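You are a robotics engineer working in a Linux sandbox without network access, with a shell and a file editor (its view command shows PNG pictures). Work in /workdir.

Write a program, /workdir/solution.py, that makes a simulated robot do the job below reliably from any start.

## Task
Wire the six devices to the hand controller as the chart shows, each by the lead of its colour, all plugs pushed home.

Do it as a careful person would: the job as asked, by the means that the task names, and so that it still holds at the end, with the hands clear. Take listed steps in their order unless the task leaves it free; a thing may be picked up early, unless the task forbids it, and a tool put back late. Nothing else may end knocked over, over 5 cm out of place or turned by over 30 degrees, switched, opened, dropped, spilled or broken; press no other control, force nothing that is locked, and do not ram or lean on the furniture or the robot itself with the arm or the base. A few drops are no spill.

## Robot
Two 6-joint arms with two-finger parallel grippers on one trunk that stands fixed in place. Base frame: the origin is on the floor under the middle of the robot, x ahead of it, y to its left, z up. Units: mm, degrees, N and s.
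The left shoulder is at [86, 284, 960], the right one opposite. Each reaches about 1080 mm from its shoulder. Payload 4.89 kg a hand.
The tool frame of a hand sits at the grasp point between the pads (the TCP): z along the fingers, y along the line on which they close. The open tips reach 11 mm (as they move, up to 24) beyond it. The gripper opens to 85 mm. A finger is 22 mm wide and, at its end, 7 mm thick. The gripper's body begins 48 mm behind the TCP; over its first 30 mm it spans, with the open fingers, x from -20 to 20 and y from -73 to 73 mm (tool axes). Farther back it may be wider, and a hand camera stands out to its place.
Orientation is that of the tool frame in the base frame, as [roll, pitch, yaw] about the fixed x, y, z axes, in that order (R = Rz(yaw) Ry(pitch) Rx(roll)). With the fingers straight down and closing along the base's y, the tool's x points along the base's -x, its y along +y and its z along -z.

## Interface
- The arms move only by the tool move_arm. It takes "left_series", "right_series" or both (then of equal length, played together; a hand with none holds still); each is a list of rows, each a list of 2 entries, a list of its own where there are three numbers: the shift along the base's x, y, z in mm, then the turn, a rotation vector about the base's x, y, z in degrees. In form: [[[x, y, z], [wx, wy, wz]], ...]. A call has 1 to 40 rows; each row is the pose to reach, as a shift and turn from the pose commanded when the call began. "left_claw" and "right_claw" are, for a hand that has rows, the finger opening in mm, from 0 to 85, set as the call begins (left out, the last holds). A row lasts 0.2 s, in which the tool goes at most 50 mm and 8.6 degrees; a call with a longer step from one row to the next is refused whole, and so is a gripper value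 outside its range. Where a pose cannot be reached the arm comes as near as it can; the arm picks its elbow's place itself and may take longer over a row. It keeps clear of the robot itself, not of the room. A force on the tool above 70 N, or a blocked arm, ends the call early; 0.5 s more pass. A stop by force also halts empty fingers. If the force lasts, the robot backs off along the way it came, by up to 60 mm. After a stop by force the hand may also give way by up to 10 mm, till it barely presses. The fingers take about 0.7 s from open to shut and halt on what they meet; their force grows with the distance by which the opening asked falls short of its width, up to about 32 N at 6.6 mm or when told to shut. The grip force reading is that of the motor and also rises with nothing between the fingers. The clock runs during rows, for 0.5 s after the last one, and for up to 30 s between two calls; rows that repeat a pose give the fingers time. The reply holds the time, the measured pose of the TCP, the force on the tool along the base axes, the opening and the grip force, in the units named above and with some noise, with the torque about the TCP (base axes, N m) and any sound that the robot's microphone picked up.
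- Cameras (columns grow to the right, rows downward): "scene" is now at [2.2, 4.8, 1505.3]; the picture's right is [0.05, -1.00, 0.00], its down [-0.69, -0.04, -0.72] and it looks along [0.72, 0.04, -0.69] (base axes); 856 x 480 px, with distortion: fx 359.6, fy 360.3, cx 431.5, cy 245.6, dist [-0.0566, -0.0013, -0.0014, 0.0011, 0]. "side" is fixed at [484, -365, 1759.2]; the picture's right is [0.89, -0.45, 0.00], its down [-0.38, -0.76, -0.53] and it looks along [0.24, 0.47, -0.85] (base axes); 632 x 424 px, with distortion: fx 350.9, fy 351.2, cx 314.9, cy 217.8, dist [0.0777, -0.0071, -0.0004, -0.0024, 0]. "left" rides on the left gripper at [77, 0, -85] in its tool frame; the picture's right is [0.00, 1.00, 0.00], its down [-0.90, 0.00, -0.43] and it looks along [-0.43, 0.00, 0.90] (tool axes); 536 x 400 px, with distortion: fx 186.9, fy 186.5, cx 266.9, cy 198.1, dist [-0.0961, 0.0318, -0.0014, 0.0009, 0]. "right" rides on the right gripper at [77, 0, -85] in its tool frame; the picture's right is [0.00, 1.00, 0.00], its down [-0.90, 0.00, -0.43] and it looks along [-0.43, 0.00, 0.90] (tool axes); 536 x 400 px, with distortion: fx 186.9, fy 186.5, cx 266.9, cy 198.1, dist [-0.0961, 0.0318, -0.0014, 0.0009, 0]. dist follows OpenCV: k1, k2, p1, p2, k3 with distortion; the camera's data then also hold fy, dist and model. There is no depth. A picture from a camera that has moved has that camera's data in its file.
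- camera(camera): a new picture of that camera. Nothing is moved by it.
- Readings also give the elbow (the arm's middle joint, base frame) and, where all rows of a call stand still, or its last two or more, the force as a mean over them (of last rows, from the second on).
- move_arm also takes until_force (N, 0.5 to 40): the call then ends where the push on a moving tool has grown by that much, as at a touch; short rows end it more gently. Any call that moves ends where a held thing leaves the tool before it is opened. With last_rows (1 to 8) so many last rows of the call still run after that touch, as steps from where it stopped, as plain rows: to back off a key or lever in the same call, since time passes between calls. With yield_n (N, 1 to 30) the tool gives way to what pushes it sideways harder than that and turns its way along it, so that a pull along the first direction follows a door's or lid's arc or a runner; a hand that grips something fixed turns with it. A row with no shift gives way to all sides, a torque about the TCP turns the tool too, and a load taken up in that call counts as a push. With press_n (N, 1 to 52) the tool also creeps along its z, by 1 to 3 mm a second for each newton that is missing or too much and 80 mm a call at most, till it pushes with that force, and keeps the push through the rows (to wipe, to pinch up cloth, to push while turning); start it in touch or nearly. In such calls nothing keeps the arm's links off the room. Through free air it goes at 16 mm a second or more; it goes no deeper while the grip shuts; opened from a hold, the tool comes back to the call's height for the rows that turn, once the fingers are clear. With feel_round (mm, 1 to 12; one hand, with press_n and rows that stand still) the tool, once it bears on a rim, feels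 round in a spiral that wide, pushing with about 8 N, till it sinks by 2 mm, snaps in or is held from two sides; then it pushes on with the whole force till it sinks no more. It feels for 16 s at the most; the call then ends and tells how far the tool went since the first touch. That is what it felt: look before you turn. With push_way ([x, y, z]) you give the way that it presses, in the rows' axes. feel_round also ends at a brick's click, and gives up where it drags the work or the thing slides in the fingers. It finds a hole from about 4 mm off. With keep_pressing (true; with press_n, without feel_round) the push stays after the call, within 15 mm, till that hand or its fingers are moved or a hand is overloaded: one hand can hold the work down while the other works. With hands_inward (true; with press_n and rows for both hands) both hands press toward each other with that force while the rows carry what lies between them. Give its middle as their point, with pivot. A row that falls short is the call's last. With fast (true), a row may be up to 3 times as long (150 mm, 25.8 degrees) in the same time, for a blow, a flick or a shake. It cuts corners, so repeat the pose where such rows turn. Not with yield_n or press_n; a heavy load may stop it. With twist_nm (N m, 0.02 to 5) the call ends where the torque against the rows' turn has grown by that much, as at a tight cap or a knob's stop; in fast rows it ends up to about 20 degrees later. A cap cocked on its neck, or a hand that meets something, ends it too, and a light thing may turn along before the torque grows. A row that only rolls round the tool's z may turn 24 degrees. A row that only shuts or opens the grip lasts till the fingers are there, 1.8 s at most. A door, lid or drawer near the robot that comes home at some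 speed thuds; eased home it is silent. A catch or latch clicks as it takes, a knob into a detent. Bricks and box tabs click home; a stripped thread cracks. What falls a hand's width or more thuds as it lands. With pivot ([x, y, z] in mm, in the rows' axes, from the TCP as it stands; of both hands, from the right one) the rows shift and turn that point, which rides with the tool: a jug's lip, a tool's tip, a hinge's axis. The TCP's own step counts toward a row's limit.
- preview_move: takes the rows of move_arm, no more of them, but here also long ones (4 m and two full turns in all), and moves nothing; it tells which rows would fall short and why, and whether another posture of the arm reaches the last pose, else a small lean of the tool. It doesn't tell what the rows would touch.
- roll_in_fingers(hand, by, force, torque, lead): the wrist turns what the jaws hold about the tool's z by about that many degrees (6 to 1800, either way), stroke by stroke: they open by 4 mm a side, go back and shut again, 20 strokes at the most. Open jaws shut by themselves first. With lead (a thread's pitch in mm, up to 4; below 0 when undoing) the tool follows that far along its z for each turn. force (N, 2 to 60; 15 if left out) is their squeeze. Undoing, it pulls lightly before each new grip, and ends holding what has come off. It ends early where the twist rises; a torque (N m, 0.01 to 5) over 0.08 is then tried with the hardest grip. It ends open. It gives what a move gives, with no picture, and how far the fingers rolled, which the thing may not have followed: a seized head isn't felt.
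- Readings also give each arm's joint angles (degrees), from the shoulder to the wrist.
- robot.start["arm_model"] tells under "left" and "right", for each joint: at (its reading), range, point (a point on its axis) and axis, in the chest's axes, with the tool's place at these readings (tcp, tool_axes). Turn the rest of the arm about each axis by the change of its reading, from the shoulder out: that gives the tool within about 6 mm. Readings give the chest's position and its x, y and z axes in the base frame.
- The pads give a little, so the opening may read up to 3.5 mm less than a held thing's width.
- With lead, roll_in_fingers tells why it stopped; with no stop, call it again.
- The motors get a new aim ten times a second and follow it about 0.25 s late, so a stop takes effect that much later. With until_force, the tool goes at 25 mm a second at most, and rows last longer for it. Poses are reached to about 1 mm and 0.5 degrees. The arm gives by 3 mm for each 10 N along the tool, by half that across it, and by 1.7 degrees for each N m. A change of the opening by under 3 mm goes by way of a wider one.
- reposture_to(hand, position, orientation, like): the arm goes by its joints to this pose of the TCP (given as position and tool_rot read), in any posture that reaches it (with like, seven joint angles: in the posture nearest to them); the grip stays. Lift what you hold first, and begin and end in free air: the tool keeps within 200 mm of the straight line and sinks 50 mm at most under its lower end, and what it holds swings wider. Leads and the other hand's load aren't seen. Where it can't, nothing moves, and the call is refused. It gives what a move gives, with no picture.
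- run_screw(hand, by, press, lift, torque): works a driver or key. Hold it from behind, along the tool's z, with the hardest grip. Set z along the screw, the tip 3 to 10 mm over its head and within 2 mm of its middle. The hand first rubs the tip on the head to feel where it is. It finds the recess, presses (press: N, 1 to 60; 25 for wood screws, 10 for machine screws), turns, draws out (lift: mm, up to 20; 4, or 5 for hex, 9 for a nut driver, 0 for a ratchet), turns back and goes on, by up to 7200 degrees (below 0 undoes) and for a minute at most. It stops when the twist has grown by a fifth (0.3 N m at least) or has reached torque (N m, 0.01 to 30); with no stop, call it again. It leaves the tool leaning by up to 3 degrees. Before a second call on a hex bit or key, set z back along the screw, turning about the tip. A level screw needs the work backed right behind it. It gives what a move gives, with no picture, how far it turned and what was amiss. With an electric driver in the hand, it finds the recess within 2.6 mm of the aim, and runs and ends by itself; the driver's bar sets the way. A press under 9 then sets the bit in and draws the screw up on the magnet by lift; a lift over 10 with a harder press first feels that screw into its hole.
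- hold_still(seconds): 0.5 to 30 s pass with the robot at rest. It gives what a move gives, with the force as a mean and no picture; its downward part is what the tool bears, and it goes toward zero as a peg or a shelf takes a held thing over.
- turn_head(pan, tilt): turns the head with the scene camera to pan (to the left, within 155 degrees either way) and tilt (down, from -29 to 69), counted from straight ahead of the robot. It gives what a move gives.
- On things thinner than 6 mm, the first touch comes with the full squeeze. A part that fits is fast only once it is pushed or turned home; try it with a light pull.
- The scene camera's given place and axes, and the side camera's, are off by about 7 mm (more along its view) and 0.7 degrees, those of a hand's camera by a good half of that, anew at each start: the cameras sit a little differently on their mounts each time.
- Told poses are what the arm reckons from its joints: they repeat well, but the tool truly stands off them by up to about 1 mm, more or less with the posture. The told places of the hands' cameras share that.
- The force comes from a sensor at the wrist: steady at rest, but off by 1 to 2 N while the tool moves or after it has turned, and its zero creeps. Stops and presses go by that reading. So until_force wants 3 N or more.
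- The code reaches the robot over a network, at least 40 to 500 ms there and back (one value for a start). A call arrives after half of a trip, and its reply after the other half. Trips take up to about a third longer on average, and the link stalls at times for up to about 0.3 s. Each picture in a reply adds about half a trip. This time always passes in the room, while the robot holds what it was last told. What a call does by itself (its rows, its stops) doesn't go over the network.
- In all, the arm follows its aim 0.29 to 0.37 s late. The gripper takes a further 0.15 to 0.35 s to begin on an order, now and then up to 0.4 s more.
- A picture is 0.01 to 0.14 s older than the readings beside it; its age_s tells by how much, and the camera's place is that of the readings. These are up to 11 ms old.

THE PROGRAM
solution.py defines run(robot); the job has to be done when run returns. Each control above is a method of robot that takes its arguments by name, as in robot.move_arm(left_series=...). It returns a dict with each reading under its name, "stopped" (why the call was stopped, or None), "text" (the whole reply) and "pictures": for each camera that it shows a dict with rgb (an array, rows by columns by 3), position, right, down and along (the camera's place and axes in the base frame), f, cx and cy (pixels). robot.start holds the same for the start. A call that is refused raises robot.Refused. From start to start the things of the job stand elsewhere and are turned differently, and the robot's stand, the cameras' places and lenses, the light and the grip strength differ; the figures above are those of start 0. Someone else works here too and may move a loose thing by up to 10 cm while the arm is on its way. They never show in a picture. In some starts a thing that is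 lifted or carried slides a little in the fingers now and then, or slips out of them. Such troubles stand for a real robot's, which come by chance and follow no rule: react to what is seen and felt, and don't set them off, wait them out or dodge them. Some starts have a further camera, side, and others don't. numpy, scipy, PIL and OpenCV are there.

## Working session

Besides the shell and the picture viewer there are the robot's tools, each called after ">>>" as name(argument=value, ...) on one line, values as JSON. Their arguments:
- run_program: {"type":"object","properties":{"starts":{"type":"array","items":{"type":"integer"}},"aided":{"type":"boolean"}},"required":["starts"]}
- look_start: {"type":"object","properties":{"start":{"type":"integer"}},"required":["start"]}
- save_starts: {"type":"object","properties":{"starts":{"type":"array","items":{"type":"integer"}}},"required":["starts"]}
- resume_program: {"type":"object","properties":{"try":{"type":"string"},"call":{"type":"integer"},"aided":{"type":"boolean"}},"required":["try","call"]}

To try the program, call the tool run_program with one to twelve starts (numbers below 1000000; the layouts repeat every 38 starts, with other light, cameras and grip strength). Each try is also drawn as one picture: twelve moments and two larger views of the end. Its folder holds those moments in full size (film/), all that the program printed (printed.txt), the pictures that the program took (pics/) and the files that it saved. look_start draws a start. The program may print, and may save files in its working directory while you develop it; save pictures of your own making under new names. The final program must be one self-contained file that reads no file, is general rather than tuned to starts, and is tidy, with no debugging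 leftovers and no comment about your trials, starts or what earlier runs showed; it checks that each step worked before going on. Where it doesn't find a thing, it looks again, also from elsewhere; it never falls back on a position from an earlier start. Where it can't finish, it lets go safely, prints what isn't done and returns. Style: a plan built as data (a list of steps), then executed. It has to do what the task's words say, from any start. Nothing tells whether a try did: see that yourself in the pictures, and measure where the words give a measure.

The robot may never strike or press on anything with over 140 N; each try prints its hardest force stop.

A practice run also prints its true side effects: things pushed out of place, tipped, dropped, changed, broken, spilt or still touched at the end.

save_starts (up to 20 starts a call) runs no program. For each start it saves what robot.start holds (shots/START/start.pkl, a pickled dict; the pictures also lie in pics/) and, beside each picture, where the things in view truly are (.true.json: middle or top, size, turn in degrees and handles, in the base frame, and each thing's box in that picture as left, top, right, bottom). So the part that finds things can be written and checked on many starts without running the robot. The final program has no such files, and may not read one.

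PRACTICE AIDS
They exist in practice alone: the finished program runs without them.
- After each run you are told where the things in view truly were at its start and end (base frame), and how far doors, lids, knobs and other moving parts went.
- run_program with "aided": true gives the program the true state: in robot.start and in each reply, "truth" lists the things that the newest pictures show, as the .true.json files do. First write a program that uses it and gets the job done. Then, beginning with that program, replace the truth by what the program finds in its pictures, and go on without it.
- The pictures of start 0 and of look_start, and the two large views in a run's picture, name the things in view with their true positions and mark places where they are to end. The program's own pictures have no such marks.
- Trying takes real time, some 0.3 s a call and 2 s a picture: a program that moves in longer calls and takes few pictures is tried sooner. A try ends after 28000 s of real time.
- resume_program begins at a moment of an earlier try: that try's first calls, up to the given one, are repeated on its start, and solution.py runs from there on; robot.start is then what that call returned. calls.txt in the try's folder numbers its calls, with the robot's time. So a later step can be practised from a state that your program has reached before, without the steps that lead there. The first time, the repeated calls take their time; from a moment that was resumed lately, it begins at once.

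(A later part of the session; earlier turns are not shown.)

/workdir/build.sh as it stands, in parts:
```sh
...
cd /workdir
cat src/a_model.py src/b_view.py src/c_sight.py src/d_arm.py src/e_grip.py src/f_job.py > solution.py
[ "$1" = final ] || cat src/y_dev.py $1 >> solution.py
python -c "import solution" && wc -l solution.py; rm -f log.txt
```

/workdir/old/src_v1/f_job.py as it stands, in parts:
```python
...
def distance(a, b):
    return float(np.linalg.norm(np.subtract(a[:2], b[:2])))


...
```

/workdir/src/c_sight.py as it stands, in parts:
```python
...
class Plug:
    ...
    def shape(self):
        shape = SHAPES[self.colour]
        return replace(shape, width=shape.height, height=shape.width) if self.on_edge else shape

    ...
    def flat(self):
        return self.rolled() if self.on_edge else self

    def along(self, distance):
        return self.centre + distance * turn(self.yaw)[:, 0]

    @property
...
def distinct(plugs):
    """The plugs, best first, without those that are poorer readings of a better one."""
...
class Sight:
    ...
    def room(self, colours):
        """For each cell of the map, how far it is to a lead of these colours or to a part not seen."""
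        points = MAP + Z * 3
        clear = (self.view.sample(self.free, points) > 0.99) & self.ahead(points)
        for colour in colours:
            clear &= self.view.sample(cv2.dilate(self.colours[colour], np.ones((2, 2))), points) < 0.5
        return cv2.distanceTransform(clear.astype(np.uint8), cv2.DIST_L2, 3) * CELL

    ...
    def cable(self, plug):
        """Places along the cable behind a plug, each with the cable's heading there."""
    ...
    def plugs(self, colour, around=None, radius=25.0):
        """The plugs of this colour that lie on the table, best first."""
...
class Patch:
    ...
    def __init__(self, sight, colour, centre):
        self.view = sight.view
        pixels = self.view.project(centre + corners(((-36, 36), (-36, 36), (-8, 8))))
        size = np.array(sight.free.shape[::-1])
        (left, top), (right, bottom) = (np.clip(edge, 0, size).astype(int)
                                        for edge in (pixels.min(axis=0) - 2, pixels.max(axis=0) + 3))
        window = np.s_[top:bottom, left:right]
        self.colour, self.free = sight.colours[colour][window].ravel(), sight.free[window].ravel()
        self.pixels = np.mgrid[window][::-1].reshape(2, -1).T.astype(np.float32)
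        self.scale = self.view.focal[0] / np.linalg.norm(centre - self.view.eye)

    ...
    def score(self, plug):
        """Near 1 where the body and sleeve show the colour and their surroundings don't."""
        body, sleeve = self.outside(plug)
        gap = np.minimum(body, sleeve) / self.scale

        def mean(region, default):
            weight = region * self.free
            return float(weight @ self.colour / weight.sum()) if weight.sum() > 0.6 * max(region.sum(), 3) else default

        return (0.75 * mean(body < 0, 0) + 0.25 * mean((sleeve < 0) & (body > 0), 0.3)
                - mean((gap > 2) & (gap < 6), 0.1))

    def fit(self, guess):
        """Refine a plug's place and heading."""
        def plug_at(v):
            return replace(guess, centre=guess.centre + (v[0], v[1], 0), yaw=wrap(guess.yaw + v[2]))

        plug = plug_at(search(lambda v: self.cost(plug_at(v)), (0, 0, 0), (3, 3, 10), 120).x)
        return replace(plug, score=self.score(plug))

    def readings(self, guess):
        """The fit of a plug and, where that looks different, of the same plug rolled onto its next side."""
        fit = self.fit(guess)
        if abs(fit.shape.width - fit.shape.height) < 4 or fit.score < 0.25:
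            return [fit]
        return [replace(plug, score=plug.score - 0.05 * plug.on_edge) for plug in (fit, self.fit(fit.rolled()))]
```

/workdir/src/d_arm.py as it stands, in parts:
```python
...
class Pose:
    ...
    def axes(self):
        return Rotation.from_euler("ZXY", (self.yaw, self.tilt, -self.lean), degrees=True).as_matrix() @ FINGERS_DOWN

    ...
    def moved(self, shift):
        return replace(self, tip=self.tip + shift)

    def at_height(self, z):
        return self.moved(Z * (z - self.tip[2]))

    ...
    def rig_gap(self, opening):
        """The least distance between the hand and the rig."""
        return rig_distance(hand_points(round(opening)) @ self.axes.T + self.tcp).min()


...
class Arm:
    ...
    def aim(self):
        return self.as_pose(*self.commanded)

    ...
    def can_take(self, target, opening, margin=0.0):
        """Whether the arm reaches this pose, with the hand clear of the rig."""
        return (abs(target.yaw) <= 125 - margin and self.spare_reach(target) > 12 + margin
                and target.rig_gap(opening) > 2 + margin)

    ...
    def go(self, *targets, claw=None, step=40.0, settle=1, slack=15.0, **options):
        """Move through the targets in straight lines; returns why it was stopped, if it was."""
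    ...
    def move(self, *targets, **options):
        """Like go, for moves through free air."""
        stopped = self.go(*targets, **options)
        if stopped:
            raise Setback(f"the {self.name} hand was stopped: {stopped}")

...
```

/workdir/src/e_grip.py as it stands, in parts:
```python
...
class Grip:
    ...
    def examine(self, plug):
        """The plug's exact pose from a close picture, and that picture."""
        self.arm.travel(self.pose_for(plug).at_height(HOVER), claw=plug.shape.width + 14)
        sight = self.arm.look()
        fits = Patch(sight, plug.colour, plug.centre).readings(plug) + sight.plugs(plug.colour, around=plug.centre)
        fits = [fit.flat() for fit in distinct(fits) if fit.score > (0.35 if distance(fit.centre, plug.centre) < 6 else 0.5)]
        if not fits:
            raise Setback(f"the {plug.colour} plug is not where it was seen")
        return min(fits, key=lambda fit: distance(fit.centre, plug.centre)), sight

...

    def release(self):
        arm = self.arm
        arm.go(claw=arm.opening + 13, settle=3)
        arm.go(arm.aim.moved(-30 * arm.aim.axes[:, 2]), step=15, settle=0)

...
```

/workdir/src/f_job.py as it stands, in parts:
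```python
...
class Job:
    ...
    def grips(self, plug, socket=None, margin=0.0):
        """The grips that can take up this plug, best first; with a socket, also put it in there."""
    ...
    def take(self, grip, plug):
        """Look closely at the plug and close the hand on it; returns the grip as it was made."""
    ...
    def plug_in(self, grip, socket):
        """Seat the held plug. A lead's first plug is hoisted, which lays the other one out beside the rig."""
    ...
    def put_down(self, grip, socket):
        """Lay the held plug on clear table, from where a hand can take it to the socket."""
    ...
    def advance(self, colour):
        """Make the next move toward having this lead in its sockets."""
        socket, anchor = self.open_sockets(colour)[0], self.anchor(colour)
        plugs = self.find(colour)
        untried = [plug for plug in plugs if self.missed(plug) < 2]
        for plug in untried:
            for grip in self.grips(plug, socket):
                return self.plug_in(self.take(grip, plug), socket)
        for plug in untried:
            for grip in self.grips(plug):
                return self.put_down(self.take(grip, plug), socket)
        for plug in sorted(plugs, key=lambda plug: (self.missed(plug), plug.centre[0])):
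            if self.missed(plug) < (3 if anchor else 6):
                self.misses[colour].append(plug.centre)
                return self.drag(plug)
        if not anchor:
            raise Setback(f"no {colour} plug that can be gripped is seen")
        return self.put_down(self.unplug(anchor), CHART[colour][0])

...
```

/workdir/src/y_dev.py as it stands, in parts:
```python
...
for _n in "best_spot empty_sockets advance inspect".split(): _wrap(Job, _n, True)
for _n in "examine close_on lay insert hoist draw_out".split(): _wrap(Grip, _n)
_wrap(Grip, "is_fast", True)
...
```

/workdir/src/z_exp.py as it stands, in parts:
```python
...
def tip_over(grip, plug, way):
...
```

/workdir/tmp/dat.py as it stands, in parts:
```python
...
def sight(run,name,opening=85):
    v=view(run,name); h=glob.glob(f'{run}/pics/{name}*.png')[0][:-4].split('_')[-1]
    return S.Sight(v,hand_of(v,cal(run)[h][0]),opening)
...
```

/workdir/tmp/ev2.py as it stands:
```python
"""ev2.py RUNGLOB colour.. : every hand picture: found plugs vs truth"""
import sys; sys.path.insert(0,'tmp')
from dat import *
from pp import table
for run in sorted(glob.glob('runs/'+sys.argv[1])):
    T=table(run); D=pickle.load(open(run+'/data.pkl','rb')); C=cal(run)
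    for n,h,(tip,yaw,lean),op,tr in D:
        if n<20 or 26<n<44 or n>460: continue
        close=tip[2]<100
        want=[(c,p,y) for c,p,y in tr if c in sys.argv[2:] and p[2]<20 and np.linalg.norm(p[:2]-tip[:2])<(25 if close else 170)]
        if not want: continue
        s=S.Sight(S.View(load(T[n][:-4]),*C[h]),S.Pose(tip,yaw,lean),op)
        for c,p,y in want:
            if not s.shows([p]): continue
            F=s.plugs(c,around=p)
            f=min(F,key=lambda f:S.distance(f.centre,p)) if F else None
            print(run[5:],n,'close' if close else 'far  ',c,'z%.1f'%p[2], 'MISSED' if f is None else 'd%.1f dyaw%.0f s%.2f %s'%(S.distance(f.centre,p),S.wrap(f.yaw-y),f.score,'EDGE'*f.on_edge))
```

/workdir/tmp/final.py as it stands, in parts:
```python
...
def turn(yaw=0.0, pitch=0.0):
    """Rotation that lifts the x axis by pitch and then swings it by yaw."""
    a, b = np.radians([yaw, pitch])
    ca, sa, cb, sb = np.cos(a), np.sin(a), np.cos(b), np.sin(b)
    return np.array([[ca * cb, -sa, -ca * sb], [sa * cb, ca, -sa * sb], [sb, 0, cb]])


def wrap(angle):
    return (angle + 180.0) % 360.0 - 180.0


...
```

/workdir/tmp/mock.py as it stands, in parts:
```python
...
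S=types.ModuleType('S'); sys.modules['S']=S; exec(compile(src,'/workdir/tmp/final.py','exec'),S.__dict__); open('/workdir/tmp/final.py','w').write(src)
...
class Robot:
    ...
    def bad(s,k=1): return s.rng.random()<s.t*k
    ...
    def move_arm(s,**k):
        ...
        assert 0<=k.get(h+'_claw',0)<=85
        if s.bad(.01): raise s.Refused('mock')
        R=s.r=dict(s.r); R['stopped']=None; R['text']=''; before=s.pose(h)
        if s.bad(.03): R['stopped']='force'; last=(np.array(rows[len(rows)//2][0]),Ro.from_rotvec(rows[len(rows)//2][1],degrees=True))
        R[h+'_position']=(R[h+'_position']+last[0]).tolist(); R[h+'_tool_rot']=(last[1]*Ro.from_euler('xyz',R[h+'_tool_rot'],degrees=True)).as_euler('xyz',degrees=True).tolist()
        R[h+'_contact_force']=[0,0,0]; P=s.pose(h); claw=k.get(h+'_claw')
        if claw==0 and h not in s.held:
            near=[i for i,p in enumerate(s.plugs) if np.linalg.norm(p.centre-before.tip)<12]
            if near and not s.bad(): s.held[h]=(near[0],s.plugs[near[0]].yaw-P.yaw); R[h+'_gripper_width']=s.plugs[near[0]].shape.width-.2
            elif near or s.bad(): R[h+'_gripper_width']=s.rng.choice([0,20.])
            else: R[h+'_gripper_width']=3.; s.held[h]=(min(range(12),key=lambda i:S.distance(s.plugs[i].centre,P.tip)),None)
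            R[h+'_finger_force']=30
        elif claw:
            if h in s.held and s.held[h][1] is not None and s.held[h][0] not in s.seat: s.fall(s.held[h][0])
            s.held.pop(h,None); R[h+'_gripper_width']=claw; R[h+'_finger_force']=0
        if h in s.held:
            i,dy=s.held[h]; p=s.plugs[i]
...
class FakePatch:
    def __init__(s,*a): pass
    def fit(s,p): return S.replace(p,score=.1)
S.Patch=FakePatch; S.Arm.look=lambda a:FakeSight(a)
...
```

View /workdir/tmp/a.png

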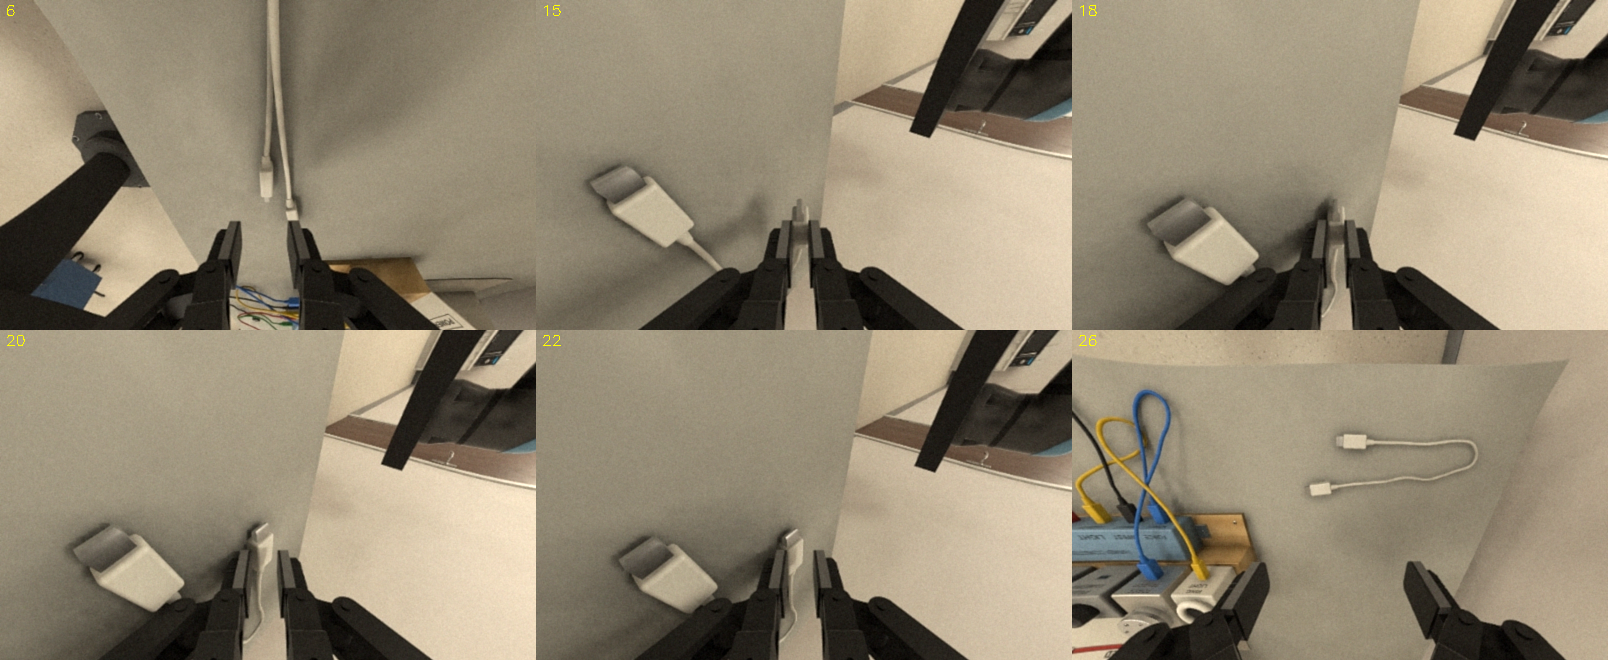

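```bash
cd /workdir && python - <<'EOF'
def sub(path, a, b):
    s=open(path).read(); assert s.count(a)==1,(path,a,s.count(a)); open(path,'w').write(s.replace(a,b))
C,D,E,F,YD='src/c_sight.py','src/d_arm.py','src/e_grip.py','src/f_job.py','src/y_dev.py'
sub(C,'''        self.view = sight.view
        pixels''','''        self.sight, self.view = sight, sight.view
        pixels''')
sub(C,'''        """Near 1 where the body and sleeve show the colour and their surroundings don't."""
''','''        """Near 1 where the body, sleeve and cable show the colour and their surroundings don't."""
''')
sub(C,'''        return (0.75 * mean(body < 0, 0) + 0.25 * mean((sleeve < 0) & (body > 0), 0.3)
                - mean((gap > 2) & (gap < 6), 0.1))
''','''        cable = len(list(itertools.islice(self.sight.cable(plug), 4))) / 4
        return (0.75 * mean(body < 0, 0) + 0.15 * mean((sleeve < 0) & (body > 0), 0.3) + 0.1 * cable
                - mean((gap > 2) & (gap < 6), 0.1))
''')
sub(E,'''        fits = [fit.flat() for fit in distinct(fits) if fit.score > (0.35 if distance(fit.centre, plug.centre) < 6 else 0.5)]
''','''        fits = [replace(fit, score=fit.score + 0.15 * fit.is_like(plug)) for fit in fits]
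        fits = [fit.flat() for fit in distinct(fits) if fit.score > 0.5]
''')
sub(C,'''    def along(self, distance):
        return self.centre + distance * turn(self.yaw)[:, 0]
''','''    def is_like(self, other):
        return distance(self.centre, other.centre) < 8 and abs(wrap(self.yaw - other.yaw)) < 30

    def along(self, length):
        return self.centre + length * turn(self.yaw)[:, 0]
''')
sub(E,'''    def release(self):
''','''    def tip_over(self, attempt):
        """Lay a plug that stands on edge flat: hold it by its top, tilt and let go. False if there is no room."""
        arm = self.arm
        high = arm.aim.at_height(14)
        tilted = [replace(high, tilt=tilt) for tilt in (50, -50) if arm.can_take(replace(high, tilt=tilt), 25)]
        if not tilted:
            return False
        low = sorted(tilted, key=lambda low: -low.rig_gap(25))[attempt % len(tilted)]
        arm.go(claw=arm.opening + 8, settle=3)
        arm.move(high, step=3)
        arm.go(claw=0, settle=3)
        arm.move(high.moved(Z * 25), low.moved(Z * 25), step=15, settle=2)
        arm.go(low, step=2, until_force=4)
        arm.go(arm.aim.moved(Z * 2), claw=arm.opening + 6, settle=4)
        away = arm.aim.moved(-25 * low.axes[:, 2] * (1, 1, 0.3))
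        arm.move(away, step=5, settle=0)
        arm.move(away.at_height(80), replace(away.at_height(110), tilt=0))
        return True

    def release(self):
''')
sub(F,'''        for plug in untried:
            for grip in self.grips(plug, socket):
                return self.plug_in(self.take(grip, plug), socket)
        for plug in untried:
            for grip in self.grips(plug):
                return self.put_down(self.take(grip, plug), socket)
''','''        for goal, plug in itertools.product((socket, None), untried):
            for grip in self.grips(plug, goal):
                grip = self.take(grip, plug)
                if grip.on_edge:
                    self.failures[socket] += 1
                    if grip.tip_over(self.failures[socket] - 1):
                        return None
                return self.plug_in(grip, socket) if goal and not grip.on_edge else self.put_down(grip, socket)
''')
sub(YD,'"examine close_on lay insert hoist draw_out"','"examine close_on lay insert hoist draw_out tip_over"')
sub('tmp/mock.py','''    def fit(s,p): return S.replace(p,score=.1)''','''    def readings(s,p): return [S.replace(p,score=.1)]''')
sub('tmp/mock.py','''R[h+'_gripper_width']=s.plugs[near[0]].shape.width-.2''','''R[h+'_gripper_width']=(s.plugs[near[0]].shape.height if s.bad() and s.plugs[near[0]].centre[2]<20 else s.plugs[near[0]].shape.width)-.2''')
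EOF
./build.sh; python tmp/mock.py 0.08 0 8 | cut -c1-600; sed -i "s/'EDGE'\*f.on_edge/''/" tmp/ev2.py; python tmp/ev2.py '014_*' white black > tmp/ev2b.txt; paste <(cut -c1-60 tmp/ev2.txt) <(awk '{print $6,$7,$8}' tmp/ev2b.txt) | grep "close white\|MISS"; awk '{print $3,$4,$8}' tmp/ev2b.txt | sort | awk '{k=$1" "$2; v=substr($3,2); n[k]++; s[k]+=v; if(!(k in m)||v<m[k])m[k]=v} END{for(k in n)print k,n[k],s[k]/n[k],m[k]}'
```

```text
1334 solution.py
ok 8 of 8
014_start0 239 close white z4.7 d1.2 dyaw-0 s0.86 	d1.2 dyaw-0 s0.88
014_start0 261 close white z4.7 d1.8 dyaw0 s0.69 	d1.8 dyaw0 s0.73
014_start2 249 close white z4.6 d1.4 dyaw0 s0.76 	d1.4 dyaw0 s0.78
014_start2 270 close white z6.6 d2.7 dyaw-1 s0.79 	d2.7 dyaw-1 s0.82
014_start3 236 close white z4.9 d1.5 dyaw-0 s0.87 	d1.5 dyaw-0 s0.89
014_start3 257 close white z6.9 d1.2 dyaw-0 s0.86 	d1.2 dyaw-0 s0.88
014_start34 296 close white z4.5 d1.2 dyaw1 s0.84 	d1.2 dyaw1 s0.86
014_start34 317 close white z6.5 d1.8 dyaw-1 s0.85 	d1.8 dyaw-1 s0.86
014_start5 255 close white z7.7 MISSED	d2.0 dyaw-13 s0.60
014_start5 277 close white z7.7 d1.5 dyaw157 s0.64 EDGE	d1.5 dyaw157 s0.71
014_start5 299 close white z7.7 d1.5 dyaw156 s0.59 EDGE	d1.5 dyaw156 s0.67
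014_start5 348 close white z7.7 d1.5 dyaw101 s0.80 EDGE	d1.5 dyaw101 s0.75
014_start5 375 close white z7.7 MISSED	MISSED  
014_start5 397 close white z7.7 d2.0 dyaw108 s0.80 EDGE	d2.0 dyaw108 s0.74
014_start5 424 close white z7.7 MISSED	MISSED  
014_start8 260 close white z4.8 d2.3 dyaw-1 s0.65 EDGE	d2.3 dyaw-1 s0.69
014_start8 281 close white z7.8 d1.1 dyaw-0 s0.83 	d1.1 dyaw-0 s0.86
far black 76 0.852763 0.57
close white 17 0.689412 
close black 11 0.885455 0.84
far white 129 0.828217 0.71
```

>>> run_program(starts=[4,6,7,9,10,11,12,13,15,17,18,21], aided=true)

```text
start 4: the program ran to its end; ended at 747 s after 318 calls; force stops 0; side effects: none; picture: runs/016_start4/film.png
truly, at the start (base frame, mm): yellow lead middle [697.0, -384.0, 742.0]; yellow plug middle [764.0, -324.0, 746.0], turned -60.0 degrees; yellow plug middle [828.0, -326.0, 746.0], turned -60.0 degrees; blue lead middle [679.0, 411.0, 742.0]; blue plug middle [749.0, 355.0, 747.0], turned -116.0 degrees; blue plug middle [813.0, 362.0, 747.0], turned -116.0 degrees; white lead middle [697.0, 508.0, 742.0]; white plug middle [780.0, 478.0, 745.0], turned -97.0 degrees; white plug middle [839.0, 505.0, 745.0], turned -97.0 degrees; black lead middle [625.0, -154.0, 742.0]; black plug middle [713.0, -160.0, 745.0], turned -107.0 degrees; black plug middle [756.0, -209.0, 745.0], turned -107.0 degrees; green lead middle [848.0, 375.0, 744.0]; green plug middle [927.0, 326.0, 746.0], turned -94.0 degrees; green plug middle [984.0, 356.0, 746.0], turned -94.0 degrees; red lead middle [872.0, -386.0, 742.0]
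truly, at the end (base frame, mm): yellow lead middle [718.0, 164.0, 778.0]; yellow plug middle [777.0, 73.0, 772.0], turned -90.0 degrees; yellow plug middle [841.0, 239.0, 825.0], turned -90.0 degrees; blue lead middle [704.0, 187.0, 773.0]; blue plug middle [777.0, 165.0, 772.0], turned -90.0 degrees; blue plug middle [840.0, 164.0, 826.0], turned -90.0 degrees; white lead middle [702.0, 47.0, 775.0]; white plug middle [774.0, -19.0, 772.0], turned -90.0 degrees; white plug middle [838.0, 88.0, 826.0], turned -90.0 degrees; black lead middle [701.0, 55.0, 775.0]; black plug middle [774.0, 119.0, 773.0], turned -90.0 degrees; black plug middle [838.0, 12.0, 825.0], turned -90.0 degrees; green lead middle [734.0, -26.0, 764.0]; green plug middle [841.0, -64.0, 825.0], turned -90.0 degrees; green plug middle [777.0, -65.0, 772.0], turned -90.0 degrees; red lead middle [707.0, -66.0, 772.0]
All twelve plugs are home.
clock 746.9 calls 318

start 6: the program ran to its end; ended at 1517 s after 636 calls; force stops 0; side effects: hc white lead a on the floor; hc white lead b on the floor; picture: runs/016_start6/film.png
truly, at the start (base frame, mm): yellow lead middle [730.0, -427.0, 745.0]; yellow plug middle [800.0, -367.0, 746.0], turned -62.0 degrees; yellow plug middle [862.0, -372.0, 746.0], turned -59.0 degrees; blue lead middle [716.0, 345.0, 743.0]; blue plug middle [791.0, 295.0, 747.0], turned -112.0 degrees; blue plug middle [854.0, 306.0, 747.0], turned -112.0 degrees; white lead middle [668.0, 490.0, 742.0]; white plug middle [745.0, 447.0, 745.0], turned -106.0 degrees; white plug middle [807.0, 464.0, 745.0], turned -106.0 degrees; black lead middle [821.0, -338.0, 742.0]; black plug middle [907.0, -318.0, 745.0], turned -90.0 degrees; black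 plug middle [962.0, -353.0, 745.0], turned -90.0 degrees; green lead middle [689.0, 418.0, 742.0]; green plug middle [766.0, 370.0, 746.0], turned -110.0 degrees; green plug middle [829.0, 383.0, 746.0], turned -110.0 degrees; red lead middle [703.0, -425.0, 743.0]
truly, at the end (base frame, mm): yellow lead middle [718.0, 113.0, 778.0]; yellow plug middle [777.0, 23.0, 772.0], turned -90.0 degrees; yellow plug middle [841.0, 190.0, 825.0], turned -90.0 degrees; blue lead middle [704.0, 136.0, 772.0]; blue plug middle [777.0, 114.0, 772.0], turned -90.0 degrees; blue plug middle [841.0, 114.0, 825.0], turned -90.0 degrees; white lead middle [641.0, 247.0, 3.0]; white plug middle [548.0, 179.0, 7.0], turned 139.0 degrees; white plug middle [635.0, 114.0, 5.0], turned 152.0 degrees; black lead middle [702.0, 4.0, 773.0]; black plug middle [775.0, 69.0, 772.0], turned -90.0 degrees; black plug middle [838.0, -38.0, 825.0], turned -90.0 degrees; green lead middle [706.0, -87.0, 773.0]; green plug middle [777.0, -115.0, 772.0], turned -90.0 degrees; green plug middle [841.0, -114.0, 825.0], turned -90.0 degrees; red lead middle [707.0, -118.0, 772.0]
the white lead to PALM CAMERA: the right hand was stopped: it fell short of its aim
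the white lead to PALM CAMERA: the grip on the white plug reads 0.0 mm
the white lead to PALM CAMERA: neither the white plug nor its cable can be gripped
the white lead to PALM CAMERA: neither the white plug nor its cable can be gripped
clock 1516.2 calls 636

start 7: the program ran to its end; ended at 913 s after 345 calls; force stops 0; side effects: none; picture: runs/016_start7/film.png
truly, at the start (base frame, mm): yellow lead middle [757.0, -489.0, 745.0]; yellow plug middle [826.0, -429.0, 746.0], turned -72.0 degrees; yellow plug middle [888.0, -444.0, 746.0], turned -72.0 degrees; blue lead middle [655.0, 267.0, 744.0]; blue plug middle [732.0, 223.0, 747.0], turned -110.0 degrees; blue plug middle [795.0, 232.0, 747.0], turned -107.0 degrees; white lead middle [698.0, 388.0, 742.0]; white plug middle [786.0, 386.0, 745.0], turned -78.0 degrees; white plug middle [833.0, 431.0, 745.0], turned -78.0 degrees; black lead middle [764.0, -395.0, 742.0]; black plug middle [849.0, -365.0, 745.0], turned -80.0 degrees; black plug middle [904.0, -391.0, 745.0], turned -81.0 degrees; green lead middle [683.0, 309.0, 742.0]; green plug middle [774.0, 297.0, 746.0], turned -86.0 degrees; green plug middle [823.0, 338.0, 746.0], turned -85.0 degrees; red lead middle [682.0, -454.0, 742.0]
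truly, at the end (base frame, mm): yellow lead middle [719.0, 61.0, 782.0]; yellow plug middle [777.0, -27.0, 772.0], turned -90.0 degrees; yellow plug middle [841.0, 140.0, 825.0], turned -90.0 degrees; blue lead middle [703.0, 84.0, 772.0]; blue plug middle [777.0, 64.0, 772.0], turned -90.0 degrees; blue plug middle [841.0, 64.0, 825.0], turned -90.0 degrees; white lead middle [702.0, -52.0, 774.0]; white plug middle [774.0, -119.0, 772.0], turned -90.0 degrees; white plug middle [838.0, -12.0, 826.0], turned -90.0 degrees; black lead middle [701.0, -45.0, 774.0]; black plug middle [775.0, 19.0, 772.0], turned -90.0 degrees; black plug middle [838.0, -88.0, 825.0], turned -90.0 degrees; green lead middle [707.0, -135.0, 773.0]; green plug middle [777.0, -165.0, 772.0], turned -90.0 degrees; green plug middle [841.0, -164.0, 825.0], turned -90.0 degrees; red lead middle [707.0, -167.0, 772.0]
All twelve plugs are home.
clock 911.8 calls 345

start 9: the program ran to its end; ended at 800 s after 317 calls; force stops 0; side effects: none; picture: runs/016_start9/film.png
truly, at the start (base frame, mm): yellow lead middle [727.0, -406.0, 742.0]; yellow plug middle [807.0, -363.0, 746.0], turned -74.0 degrees; yellow plug middle [869.0, -381.0, 746.0], turned -74.0 degrees; blue lead middle [647.0, 320.0, 742.0]; blue plug middle [735.0, 302.0, 747.0], turned -90.0 degrees; blue plug middle [790.0, 336.0, 747.0], turned -90.0 degrees; white lead middle [616.0, 461.0, 741.0]; white plug middle [703.0, 446.0, 745.0], turned -88.0 degrees; white plug middle [756.0, 482.0, 745.0], turned -87.0 degrees; black lead middle [773.0, -296.0, 742.0]; black plug middle [861.0, -285.0, 745.0], turned -95.0 degrees; black plug middle [912.0, -324.0, 745.0], turned -95.0 degrees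; green lead middle [704.0, 415.0, 742.0]; green plug middle [793.0, 404.0, 746.0], turned -86.0 degrees; green plug middle [846.0, 441.0, 746.0], turned -86.0 degrees; red lead middle [792.0, -478.0, 742.0]
truly, at the end (base frame, mm): yellow lead middle [718.0, 114.0, 778.0]; yellow plug middle [777.0, 23.0, 772.0], turned -90.0 degrees; yellow plug middle [841.0, 190.0, 825.0], turned -89.0 degrees; blue lead middle [704.0, 137.0, 773.0]; blue plug middle [776.0, 115.0, 772.0], turned -90.0 degrees; blue plug middle [841.0, 114.0, 825.0], turned -90.0 degrees; white lead middle [701.0, -3.0, 775.0]; white plug middle [774.0, -69.0, 773.0], turned -90.0 degrees; white plug middle [838.0, 38.0, 826.0], turned -90.0 degrees; black lead middle [718.0, -16.0, 777.0]; black plug middle [838.0, -38.0, 825.0], turned -90.0 degrees; black plug middle [775.0, 69.0, 772.0], turned -90.0 degrees; green lead middle [710.0, -101.0, 766.0]; green plug middle [777.0, -115.0, 772.0], turned -90.0 degrees; green plug middle [841.0, -114.0, 825.0], turned -90.0 degrees; red lead middle [706.0, -109.0, 774.0]
All twelve plugs are home.
clock 799.3 calls 317

start 10: the program ran to its end; ended at 1556 s after 686 calls; force stops 0; side effects: none; picture: runs/016_start10/film.png
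truly, at the start (base frame, mm): yellow lead middle [871.0, -360.0, 742.0]; yellow plug middle [964.0, -357.0, 746.0], turned -108.0 degrees; yellow plug middle [1005.0, -407.0, 746.0], turned -108.0 degrees; blue lead middle [673.0, 222.0, 742.0]; blue plug middle [763.0, 227.0, 747.0], turned -75.0 degrees; blue plug middle [807.0, 274.0, 747.0], turned -75.0 degrees; white lead middle [799.0, 478.0, 742.0]; white plug middle [858.0, 412.0, 745.0], turned -125.0 degrees; white plug middle [922.0, 408.0, 745.0], turned -125.0 degrees; black lead middle [636.0, -310.0, 742.0]; black plug middle [722.0, -289.0, 745.0], turned -89.0 degrees; black plug middle [777.0, -322.0, 745.0], turned -89.0 degrees; green lead middle [817.0, 377.0, 742.0]; green plug middle [897.0, 334.0, 746.0], turned -106.0 degrees; green plug middle [959.0, 352.0, 746.0], turned -106.0 degrees; red lead middle [812.0, -427.0, 742.0]
truly, at the end (base frame, mm): yellow lead middle [719.0, 63.0, 774.0]; yellow plug middle [777.0, -27.0, 772.0], turned -90.0 degrees; yellow plug middle [841.0, 139.0, 824.0], turned -89.0 degrees; blue lead middle [602.0, 89.0, 551.0]; blue plug middle [593.0, 75.0, 758.0], turned -129.0 degrees; blue plug middle [611.0, 90.0, 340.0], turned 31.0 degrees; white lead middle [663.0, 3.0, 754.0]; white plug middle [774.0, -119.0, 772.0], turned -90.0 degrees; white plug middle [663.0, 198.0, 748.0], turned -1.0 degrees; black lead middle [662.0, -83.0, 751.0]; black plug middle [774.0, 18.0, 772.0], turned -90.0 degrees; black plug middle [706.0, -259.0, 747.0], turned -150.0 degrees; green lead middle [647.0, 142.0, 748.0]; green plug middle [727.0, 69.0, 750.0], turned -79.0 degrees; green plug middle [727.0, 291.0, 751.0], turned -20.0 degrees; red lead middle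 [708.0, -165.0, 769.0]
TOUCH READER: the plug did not go home in TOUCH READER
the green lead to TOUCH READER: the grip on the green plug reads 0.0 mm
the green lead to TOUCH READER: the grip on the green plug reads 0.0 mm
the green lead to TOUCH READER: the grip on the green cable reads 0.0 mm
clock 1556.1 calls 686

start 11: the program ran to its end; ended at 834 s after 315 calls; force stops 0; side effects: none; picture: runs/016_start11/film.png
truly, at the start (base frame, mm): yellow lead middle [864.0, -561.0, 742.0]; yellow plug middle [928.0, -497.0, 746.0], turned -58.0 degrees; yellow plug middle [992.0, -496.0, 746.0], turned -58.0 degrees; blue lead middle [821.0, 190.0, 743.0]; blue plug middle [908.0, 212.0, 747.0], turned -63.0 degrees; blue plug middle [942.0, 268.0, 747.0], turned -63.0 degrees; white lead middle [633.0, 316.0, 742.0]; white plug middle [719.0, 334.0, 745.0], turned -66.0 degrees; white plug middle [755.0, 387.0, 745.0], turned -66.0 degrees; black lead middle [780.0, -444.0, 742.0]; black plug middle [864.0, -417.0, 745.0], turned -85.0 degrees; black plug middle [921.0, -446.0, 745.0], turned -85.0 degrees; green lead middle [677.0, 263.0, 742.0]; green plug middle [767.0, 258.0, 746.0], turned -81.0 degrees; green plug middle [816.0, 300.0, 746.0], turned -81.0 degrees; red lead middle [615.0, -550.0, 741.0]
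truly, at the end (base frame, mm): yellow lead middle [720.0, 15.0, 776.0]; yellow plug middle [777.0, -77.0, 772.0], turned -90.0 degrees; yellow plug middle [841.0, 90.0, 825.0], turned -90.0 degrees; blue lead middle [705.0, 40.0, 772.0]; blue plug middle [777.0, 15.0, 772.0], turned -90.0 degrees; blue plug middle [841.0, 14.0, 825.0], turned -90.0 degrees; white lead middle [702.0, -102.0, 774.0]; white plug middle [774.0, -169.0, 772.0], turned -90.0 degrees; white plug middle [838.0, -63.0, 826.0], turned -90.0 degrees; black lead middle [702.0, -95.0, 772.0]; black plug middle [774.0, -31.0, 772.0], turned -90.0 degrees; black plug middle [838.0, -139.0, 825.0], turned -90.0 degrees; green lead middle [706.0, -186.0, 774.0]; green plug middle [777.0, -215.0, 772.0], turned -90.0 degrees; green plug middle [841.0, -214.0, 825.0], turned -90.0 degrees; red lead middle [707.0, -216.0, 772.0]
All twelve plugs are home.
clock 833.0 calls 315

start 12: the program ran to its end; ended at 1558 s after 639 calls; force stops 0; side effects: none; picture: runs/016_start12/film.png
truly, at the start (base frame, mm): yellow lead middle [675.0, -508.0, 742.0]; yellow plug middle [751.0, -458.0, 746.0], turned -69.0 degrees; yellow plug middle [814.0, -470.0, 746.0], turned -69.0 degrees; blue lead middle [708.0, 269.0, 743.0]; blue plug middle [772.0, 208.0, 747.0], turned -120.0 degrees; blue plug middle [836.0, 203.0, 747.0], turned -124.0 degrees; white lead middle [678.0, 313.0, 745.0]; white plug middle [764.0, 325.0, 746.0], turned -63.0 degrees; white plug middle [802.0, 386.0, 745.0], turned -69.0 degrees; black lead middle [807.0, -388.0, 742.0]; black plug middle [895.0, -390.0, 745.0], turned -104.0 degrees; black plug middle [940.0, -436.0, 745.0], turned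 -104.0 degrees; green lead middle [716.0, 280.0, 745.0]; green plug middle [804.0, 264.0, 747.0], turned -86.0 degrees; green plug middle [860.0, 297.0, 746.0], turned -88.0 degrees; red lead middle [730.0, -638.0, 742.0]
truly, at the end (base frame, mm): yellow lead middle [717.0, 14.0, 778.0]; yellow plug middle [777.0, -77.0, 772.0], turned -90.0 degrees; yellow plug middle [841.0, 90.0, 825.0], turned -90.0 degrees; blue lead middle [704.0, 37.0, 772.0]; blue plug middle [777.0, 15.0, 772.0], turned -90.0 degrees; blue plug middle [840.0, 14.0, 825.0], turned -89.0 degrees; white lead middle [619.0, 242.0, 670.0]; white plug middle [756.0, 245.0, 748.0], turned -123.0 degrees; white plug middle [599.0, 240.0, 485.0], turned 0.0 degrees; black lead middle [723.0, -108.0, 776.0]; black plug middle [838.0, -138.0, 827.0], turned -90.0 degrees; black plug middle [774.0, -31.0, 771.0], turned -89.0 degrees; green lead middle [710.0, -199.0, 768.0]; green plug middle [777.0, -215.0, 772.0], turned -90.0 degrees; green plug middle [841.0, -214.0, 825.0], turned -90.0 degrees; red lead middle [706.0, -208.0, 774.0]
the white lead to PALM CAMERA: the white plug is not where it was seen
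the white lead to PALM CAMERA: the white plug is not where it was seen
CAP; open: ['PALM', 'PALM CAMERA']
clock 1557.0 calls 639

start 13: the program ran to its end; ended at 1001 s after 409 calls; force stops 0; side effects: none; picture: runs/016_start13/film.png
truly, at the start (base frame, mm): yellow lead middle [704.0, -489.0, 742.0]; yellow plug middle [789.0, -461.0, 746.0], turned -84.0 degrees; yellow plug middle [848.0, -489.0, 746.0], turned -84.0 degrees; blue lead middle [702.0, 95.0, 742.0]; blue plug middle [791.0, 111.0, 747.0], turned -67.0 degrees; blue plug middle [828.0, 164.0, 747.0], turned -67.0 degrees; white lead middle [718.0, 411.0, 742.0]; white plug middle [798.0, 373.0, 745.0], turned -103.0 degrees; white plug middle [859.0, 393.0, 745.0], turned -103.0 degrees; black lead middle [838.0, -421.0, 742.0]; black plug middle [923.0, -399.0, 745.0], turned -89.0 degrees; black plug middle [979.0, -432.0, 745.0], turned -89.0 degrees; green lead middle [821.0, 307.0, 742.0]; green plug middle [910.0, 288.0, 746.0], turned -90.0 degrees; green plug middle [964.0, 323.0, 746.0], turned -90.0 degrees; red lead middle [736.0, -608.0, 742.0]
truly, at the end (base frame, mm): yellow lead middle [768.0, 14.0, 777.0]; yellow plug middle [827.0, -77.0, 772.0], turned -90.0 degrees; yellow plug middle [891.0, 90.0, 825.0], turned -90.0 degrees; blue lead middle [754.0, 37.0, 772.0]; blue plug middle [826.0, 14.0, 772.0], turned -90.0 degrees; blue plug middle [890.0, 14.0, 825.0], turned -90.0 degrees; white lead middle [751.0, -105.0, 773.0]; white plug middle [824.0, -170.0, 772.0], turned -90.0 degrees; white plug middle [888.0, -63.0, 825.0], turned -90.0 degrees; black lead middle [751.0, -95.0, 776.0]; black plug middle [824.0, -32.0, 773.0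], turned -90.0 degrees; black plug middle [888.0, -139.0, 826.0], turned -90.0 degrees; green lead middle [753.0, -193.0, 774.0]; green plug middle [827.0, -215.0, 772.0], turned -90.0 degrees; green plug middle [891.0, -214.0, 825.0], turned -90.0 degrees; red lead middle [757.0, -217.0, 772.0]
the green lead to TOUCH READER: something is in the way of the fingers at the green plug
the green lead to TOUCH READER: something is in the way of the fingers at the green plug
LIGHT: the plug did not go home in LIGHT
All twelve plugs are home.
clock 1000.8 calls 409

start 15: the program ran to its end; ended at 814 s after 319 calls; force stops 0; side effects: none; picture: runs/016_start15/film.png
truly, at the start (base frame, mm): yellow lead middle [849.0, -395.0, 742.0]; yellow plug middle [937.0, -375.0, 746.0], turned -90.0 degrees; yellow plug middle [992.0, -413.0, 746.0], turned -95.0 degrees; blue lead middle [844.0, 289.0, 743.0]; blue plug middle [934.0, 292.0, 747.0], turned -76.0 degrees; blue plug middle [979.0, 338.0, 747.0], turned -76.0 degrees; white lead middle [834.0, 550.0, 742.0]; white plug middle [892.0, 484.0, 745.0], turned -126.0 degrees; white plug middle [957.0, 480.0, 745.0], turned -126.0 degrees; black lead middle [817.0, -335.0, 742.0]; black plug middle [898.0, -301.0, 745.0], turned -79.0 degrees; black plug middle [959.0, -323.0, 745.0], turned -81.0 degrees; green lead middle [746.0, 349.0, 742.0]; green plug middle [836.0, 354.0, 746.0], turned -74.0 degrees; green plug middle [880.0, 402.0, 746.0], turned -74.0 degrees; red lead middle [645.0, -449.0, 739.0]
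truly, at the end (base frame, mm): yellow lead middle [769.0, 114.0, 776.0]; yellow plug middle [827.0, 23.0, 772.0], turned -90.0 degrees; yellow plug middle [891.0, 190.0, 825.0], turned -90.0 degrees; blue lead middle [767.0, 131.0, 772.0]; blue plug middle [891.0, 114.0, 825.0], turned -90.0 degrees; blue plug middle [827.0, 115.0, 772.0], turned -90.0 degrees; white lead middle [752.0, -2.0, 774.0]; white plug middle [824.0, -69.0, 773.0], turned -91.0 degrees; white plug middle [888.0, 38.0, 825.0], turned -90.0 degrees; black lead middle [751.0, 4.0, 773.0]; black plug middle [824.0, 69.0, 772.0], turned -90.0 degrees; black plug middle [888.0, -38.0, 825.0], turned -90.0 degrees; green lead middle [756.0, -85.0, 774.0]; green plug middle [827.0, -115.0, 772.0], turned -90.0 degrees; green plug middle [891.0, -114.0, 825.0], turned -90.0 degrees; red lead middle [756.0, -116.0, 773.0]
All twelve plugs are home.
clock 813.8 calls 319

start 17: the program ran to its end; ended at 951 s after 383 calls; force stops 1, the hardest at 70 N; side effects: none; picture: runs/016_start17/film.png
truly, at the start (base frame, mm): yellow lead middle [759.0, -329.0, 744.0]; yellow plug middle [851.0, -329.0, 746.0], turned -117.0 degrees; yellow plug middle [885.0, -384.0, 746.0], turned -117.0 degrees; blue lead middle [771.0, 241.0, 743.0]; blue plug middle [861.0, 249.0, 747.0], turned -72.0 degrees; blue plug middle [903.0, 299.0, 747.0], turned -72.0 degrees; white lead middle [628.0, 460.0, 742.0]; white plug middle [692.0, 399.0, 745.0], turned -121.0 degrees; white plug middle [756.0, 400.0, 745.0], turned -121.0 degrees; black lead middle [653.0, -257.0, 742.0]; black plug middle [740.0, -272.0, 745.0], turned -113.0 degrees; black plug middle [777.0, -325.0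, 745.0], turned -113.0 degrees; green lead middle [642.0, 348.0, 742.0]; green plug middle [724.0, 311.0, 746.0], turned -102.0 degrees; green plug middle [785.0, 333.0, 746.0], turned -102.0 degrees; red lead middle [761.0, -471.0, 742.0]
truly, at the end (base frame, mm): yellow lead middle [733.0, 47.0, 788.0]; yellow plug middle [841.0, 140.0, 825.0], turned 90.0 degrees; yellow plug middle [777.0, -27.0, 772.0], turned -90.0 degrees; blue lead middle [720.0, 82.0, 773.0]; blue plug middle [841.0, 64.0, 825.0], turned -90.0 degrees; blue plug middle [776.0, 65.0, 772.0], turned -90.0 degrees; white lead middle [702.0, -53.0, 773.0]; white plug middle [774.0, -119.0, 772.0], turned -90.0 degrees; white plug middle [838.0, -12.0, 825.0], turned -90.0 degrees; black lead middle [701.0, -45.0, 773.0]; black plug middle [774.0, 19.0, 772.0], turned -90.0 degrees; black plug middle [838.0, -88.0, 824.0], turned -90.0 degrees; green lead middle [705.0, -138.0, 773.0]; green plug middle [777.0, -165.0, 772.0], turned -90.0 degrees; green plug middle [841.0, -164.0, 825.0], turned -90.0 degrees; red lead middle [707.0, -166.0, 772.0]
RING LIGHT: the plug did not go home in RING LIGHT
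RING LIGHT: the plug did not go home in RING LIGHT
the yellow lead to RING LIGHT: the grip on the yellow plug reads 16.8 mm
the white lead to PALM CAMERA: the grip on the white plug reads 2.5 mm
All twelve plugs are home.
clock 950.7 calls 383

start 18: the program ran to its end; ended at 907 s after 342 calls; force stops 0; side effects: none; picture: runs/016_start18/film.png
truly, at the start (base frame, mm): yellow lead middle [789.0, -497.0, 742.0]; yellow plug middle [878.0, -481.0, 746.0], turned -92.0 degrees; yellow plug middle [932.0, -517.0, 746.0], turned -92.0 degrees; blue lead middle [735.0, 160.0, 743.0]; blue plug middle [824.0, 167.0, 747.0], turned -73.0 degrees; blue plug middle [867.0, 216.0, 747.0], turned -73.0 degrees; white lead middle [858.0, 254.0, 742.0]; white plug middle [945.0, 261.0, 745.0], turned -73.0 degrees; white plug middle [988.0, 310.0, 745.0], turned -73.0 degrees; black lead middle [743.0, -429.0, 742.0]; black plug middle [824.0, -393.0, 745.0], turned -79.0 degrees; black plug middle [884.0, -416.0, 745.0], turned -79.0 degrees; green lead middle [637.0, 309.0, 742.0]; green plug middle [723.0, 280.0, 746.0], turned -96.0 degrees; green plug middle [781.0, 308.0, 746.0], turned -96.0 degrees; red lead middle [706.0, -556.0, 742.0]
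truly, at the end (base frame, mm): yellow lead middle [717.0, 14.0, 778.0]; yellow plug middle [777.0, -77.0, 772.0], turned -90.0 degrees; yellow plug middle [841.0, 90.0, 825.0], turned -90.0 degrees; blue lead middle [706.0, 38.0, 771.0]; blue plug middle [777.0, 15.0, 772.0], turned -90.0 degrees; blue plug middle [840.0, 14.0, 826.0], turned -90.0 degrees; white lead middle [702.0, -102.0, 774.0]; white plug middle [774.0, -169.0, 772.0], turned -90.0 degrees; white plug middle [838.0, -62.0, 826.0], turned -90.0 degrees; black lead middle [701.0, -96.0, 775.0]; black plug middle [774.0, -31.0, 773.0], turned -89.0 degrees; black plug middle [838.0, -138.0, 825.0], turned -90.0 degrees; green lead middle [707.0, -184.0, 774.0]; green plug middle [777.0, -215.0, 772.0], turned -90.0 degrees; green plug middle [841.0, -214.0, 825.0], turned -90.0 degrees; red lead middle [707.0, -216.0, 773.0]
TOUCH READER: the plug did not go home in TOUCH READER
All twelve plugs are home.
clock 906.8 calls 342

start 21: the program ran to its end; ended at 1537 s after 552 calls; force stops 0; side effects: none; picture: runs/016_start21/film.png
truly, at the start (base frame, mm): yellow lead middle [874.0, -423.0, 742.0]; yellow plug middle [956.0, -381.0, 746.0], turned -123.0 degrees; yellow plug middle [984.0, -440.0, 746.0], turned -123.0 degrees; blue lead middle [724.0, 113.0, 743.0]; blue plug middle [806.0, 148.0, 747.0], turned -54.0 degrees; blue plug middle [831.0, 208.0, 747.0], turned -54.0 degrees; white lead middle [683.0, 328.0, 742.0]; white plug middle [771.0, 340.0, 745.0], turned -70.0 degrees; white plug middle [810.0, 391.0, 745.0], turned -70.0 degrees; black lead middle [735.0, -352.0, 742.0]; black plug middle [824.0, -350.0, 745.0], turned -102.0 degrees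; black plug middle [870.0, -394.0, 745.0], turned -102.0 degrees; green lead middle [883.0, 317.0, 742.0]; green plug middle [969.0, 289.0, 746.0], turned -96.0 degrees; green plug middle [1027.0, 317.0, 746.0], turned -96.0 degrees; red lead middle [725.0, -555.0, 742.0]
truly, at the end (base frame, mm): yellow lead middle [780.0, -4.0, 780.0]; yellow plug middle [827.0, -77.0, 772.0], turned 90.0 degrees; yellow plug middle [891.0, 90.0, 825.0], turned 90.0 degrees; blue lead middle [753.0, 33.0, 773.0]; blue plug middle [827.0, 14.0, 772.0], turned -90.0 degrees; blue plug middle [891.0, 13.0, 825.0], turned -90.0 degrees; white lead middle [751.0, -101.0, 774.0]; white plug middle [824.0, -169.0, 772.0], turned -90.0 degrees; white plug middle [888.0, -63.0, 825.0], turned -90.0 degrees; black lead middle [737.0, -184.0, 759.0]; black plug middle [704.0, -384.0, 749.0], turned -178.0 degrees; black plug middle [824.0, -32.0, 772.0], turned -90.0 degrees; green lead middle [760.0, -201.0, 767.0]; green plug middle [827.0, -215.0, 772.0], turned -90.0 degrees; green plug middle [891.0, -214.0, 825.0], turned -90.0 degrees; red lead middle [757.0, -209.0, 772.0]
RING LIGHT: the plug did not go home in RING LIGHT
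the yellow lead to RING LIGHT: the yellow plug can't be gripped as it lies
the yellow lead to RING LIGHT: the yellow plug can't be gripped as it lies
the yellow lead to RING LIGHT: neither the yellow plug nor its cable can be gripped
clock 1535.7 calls 552
```

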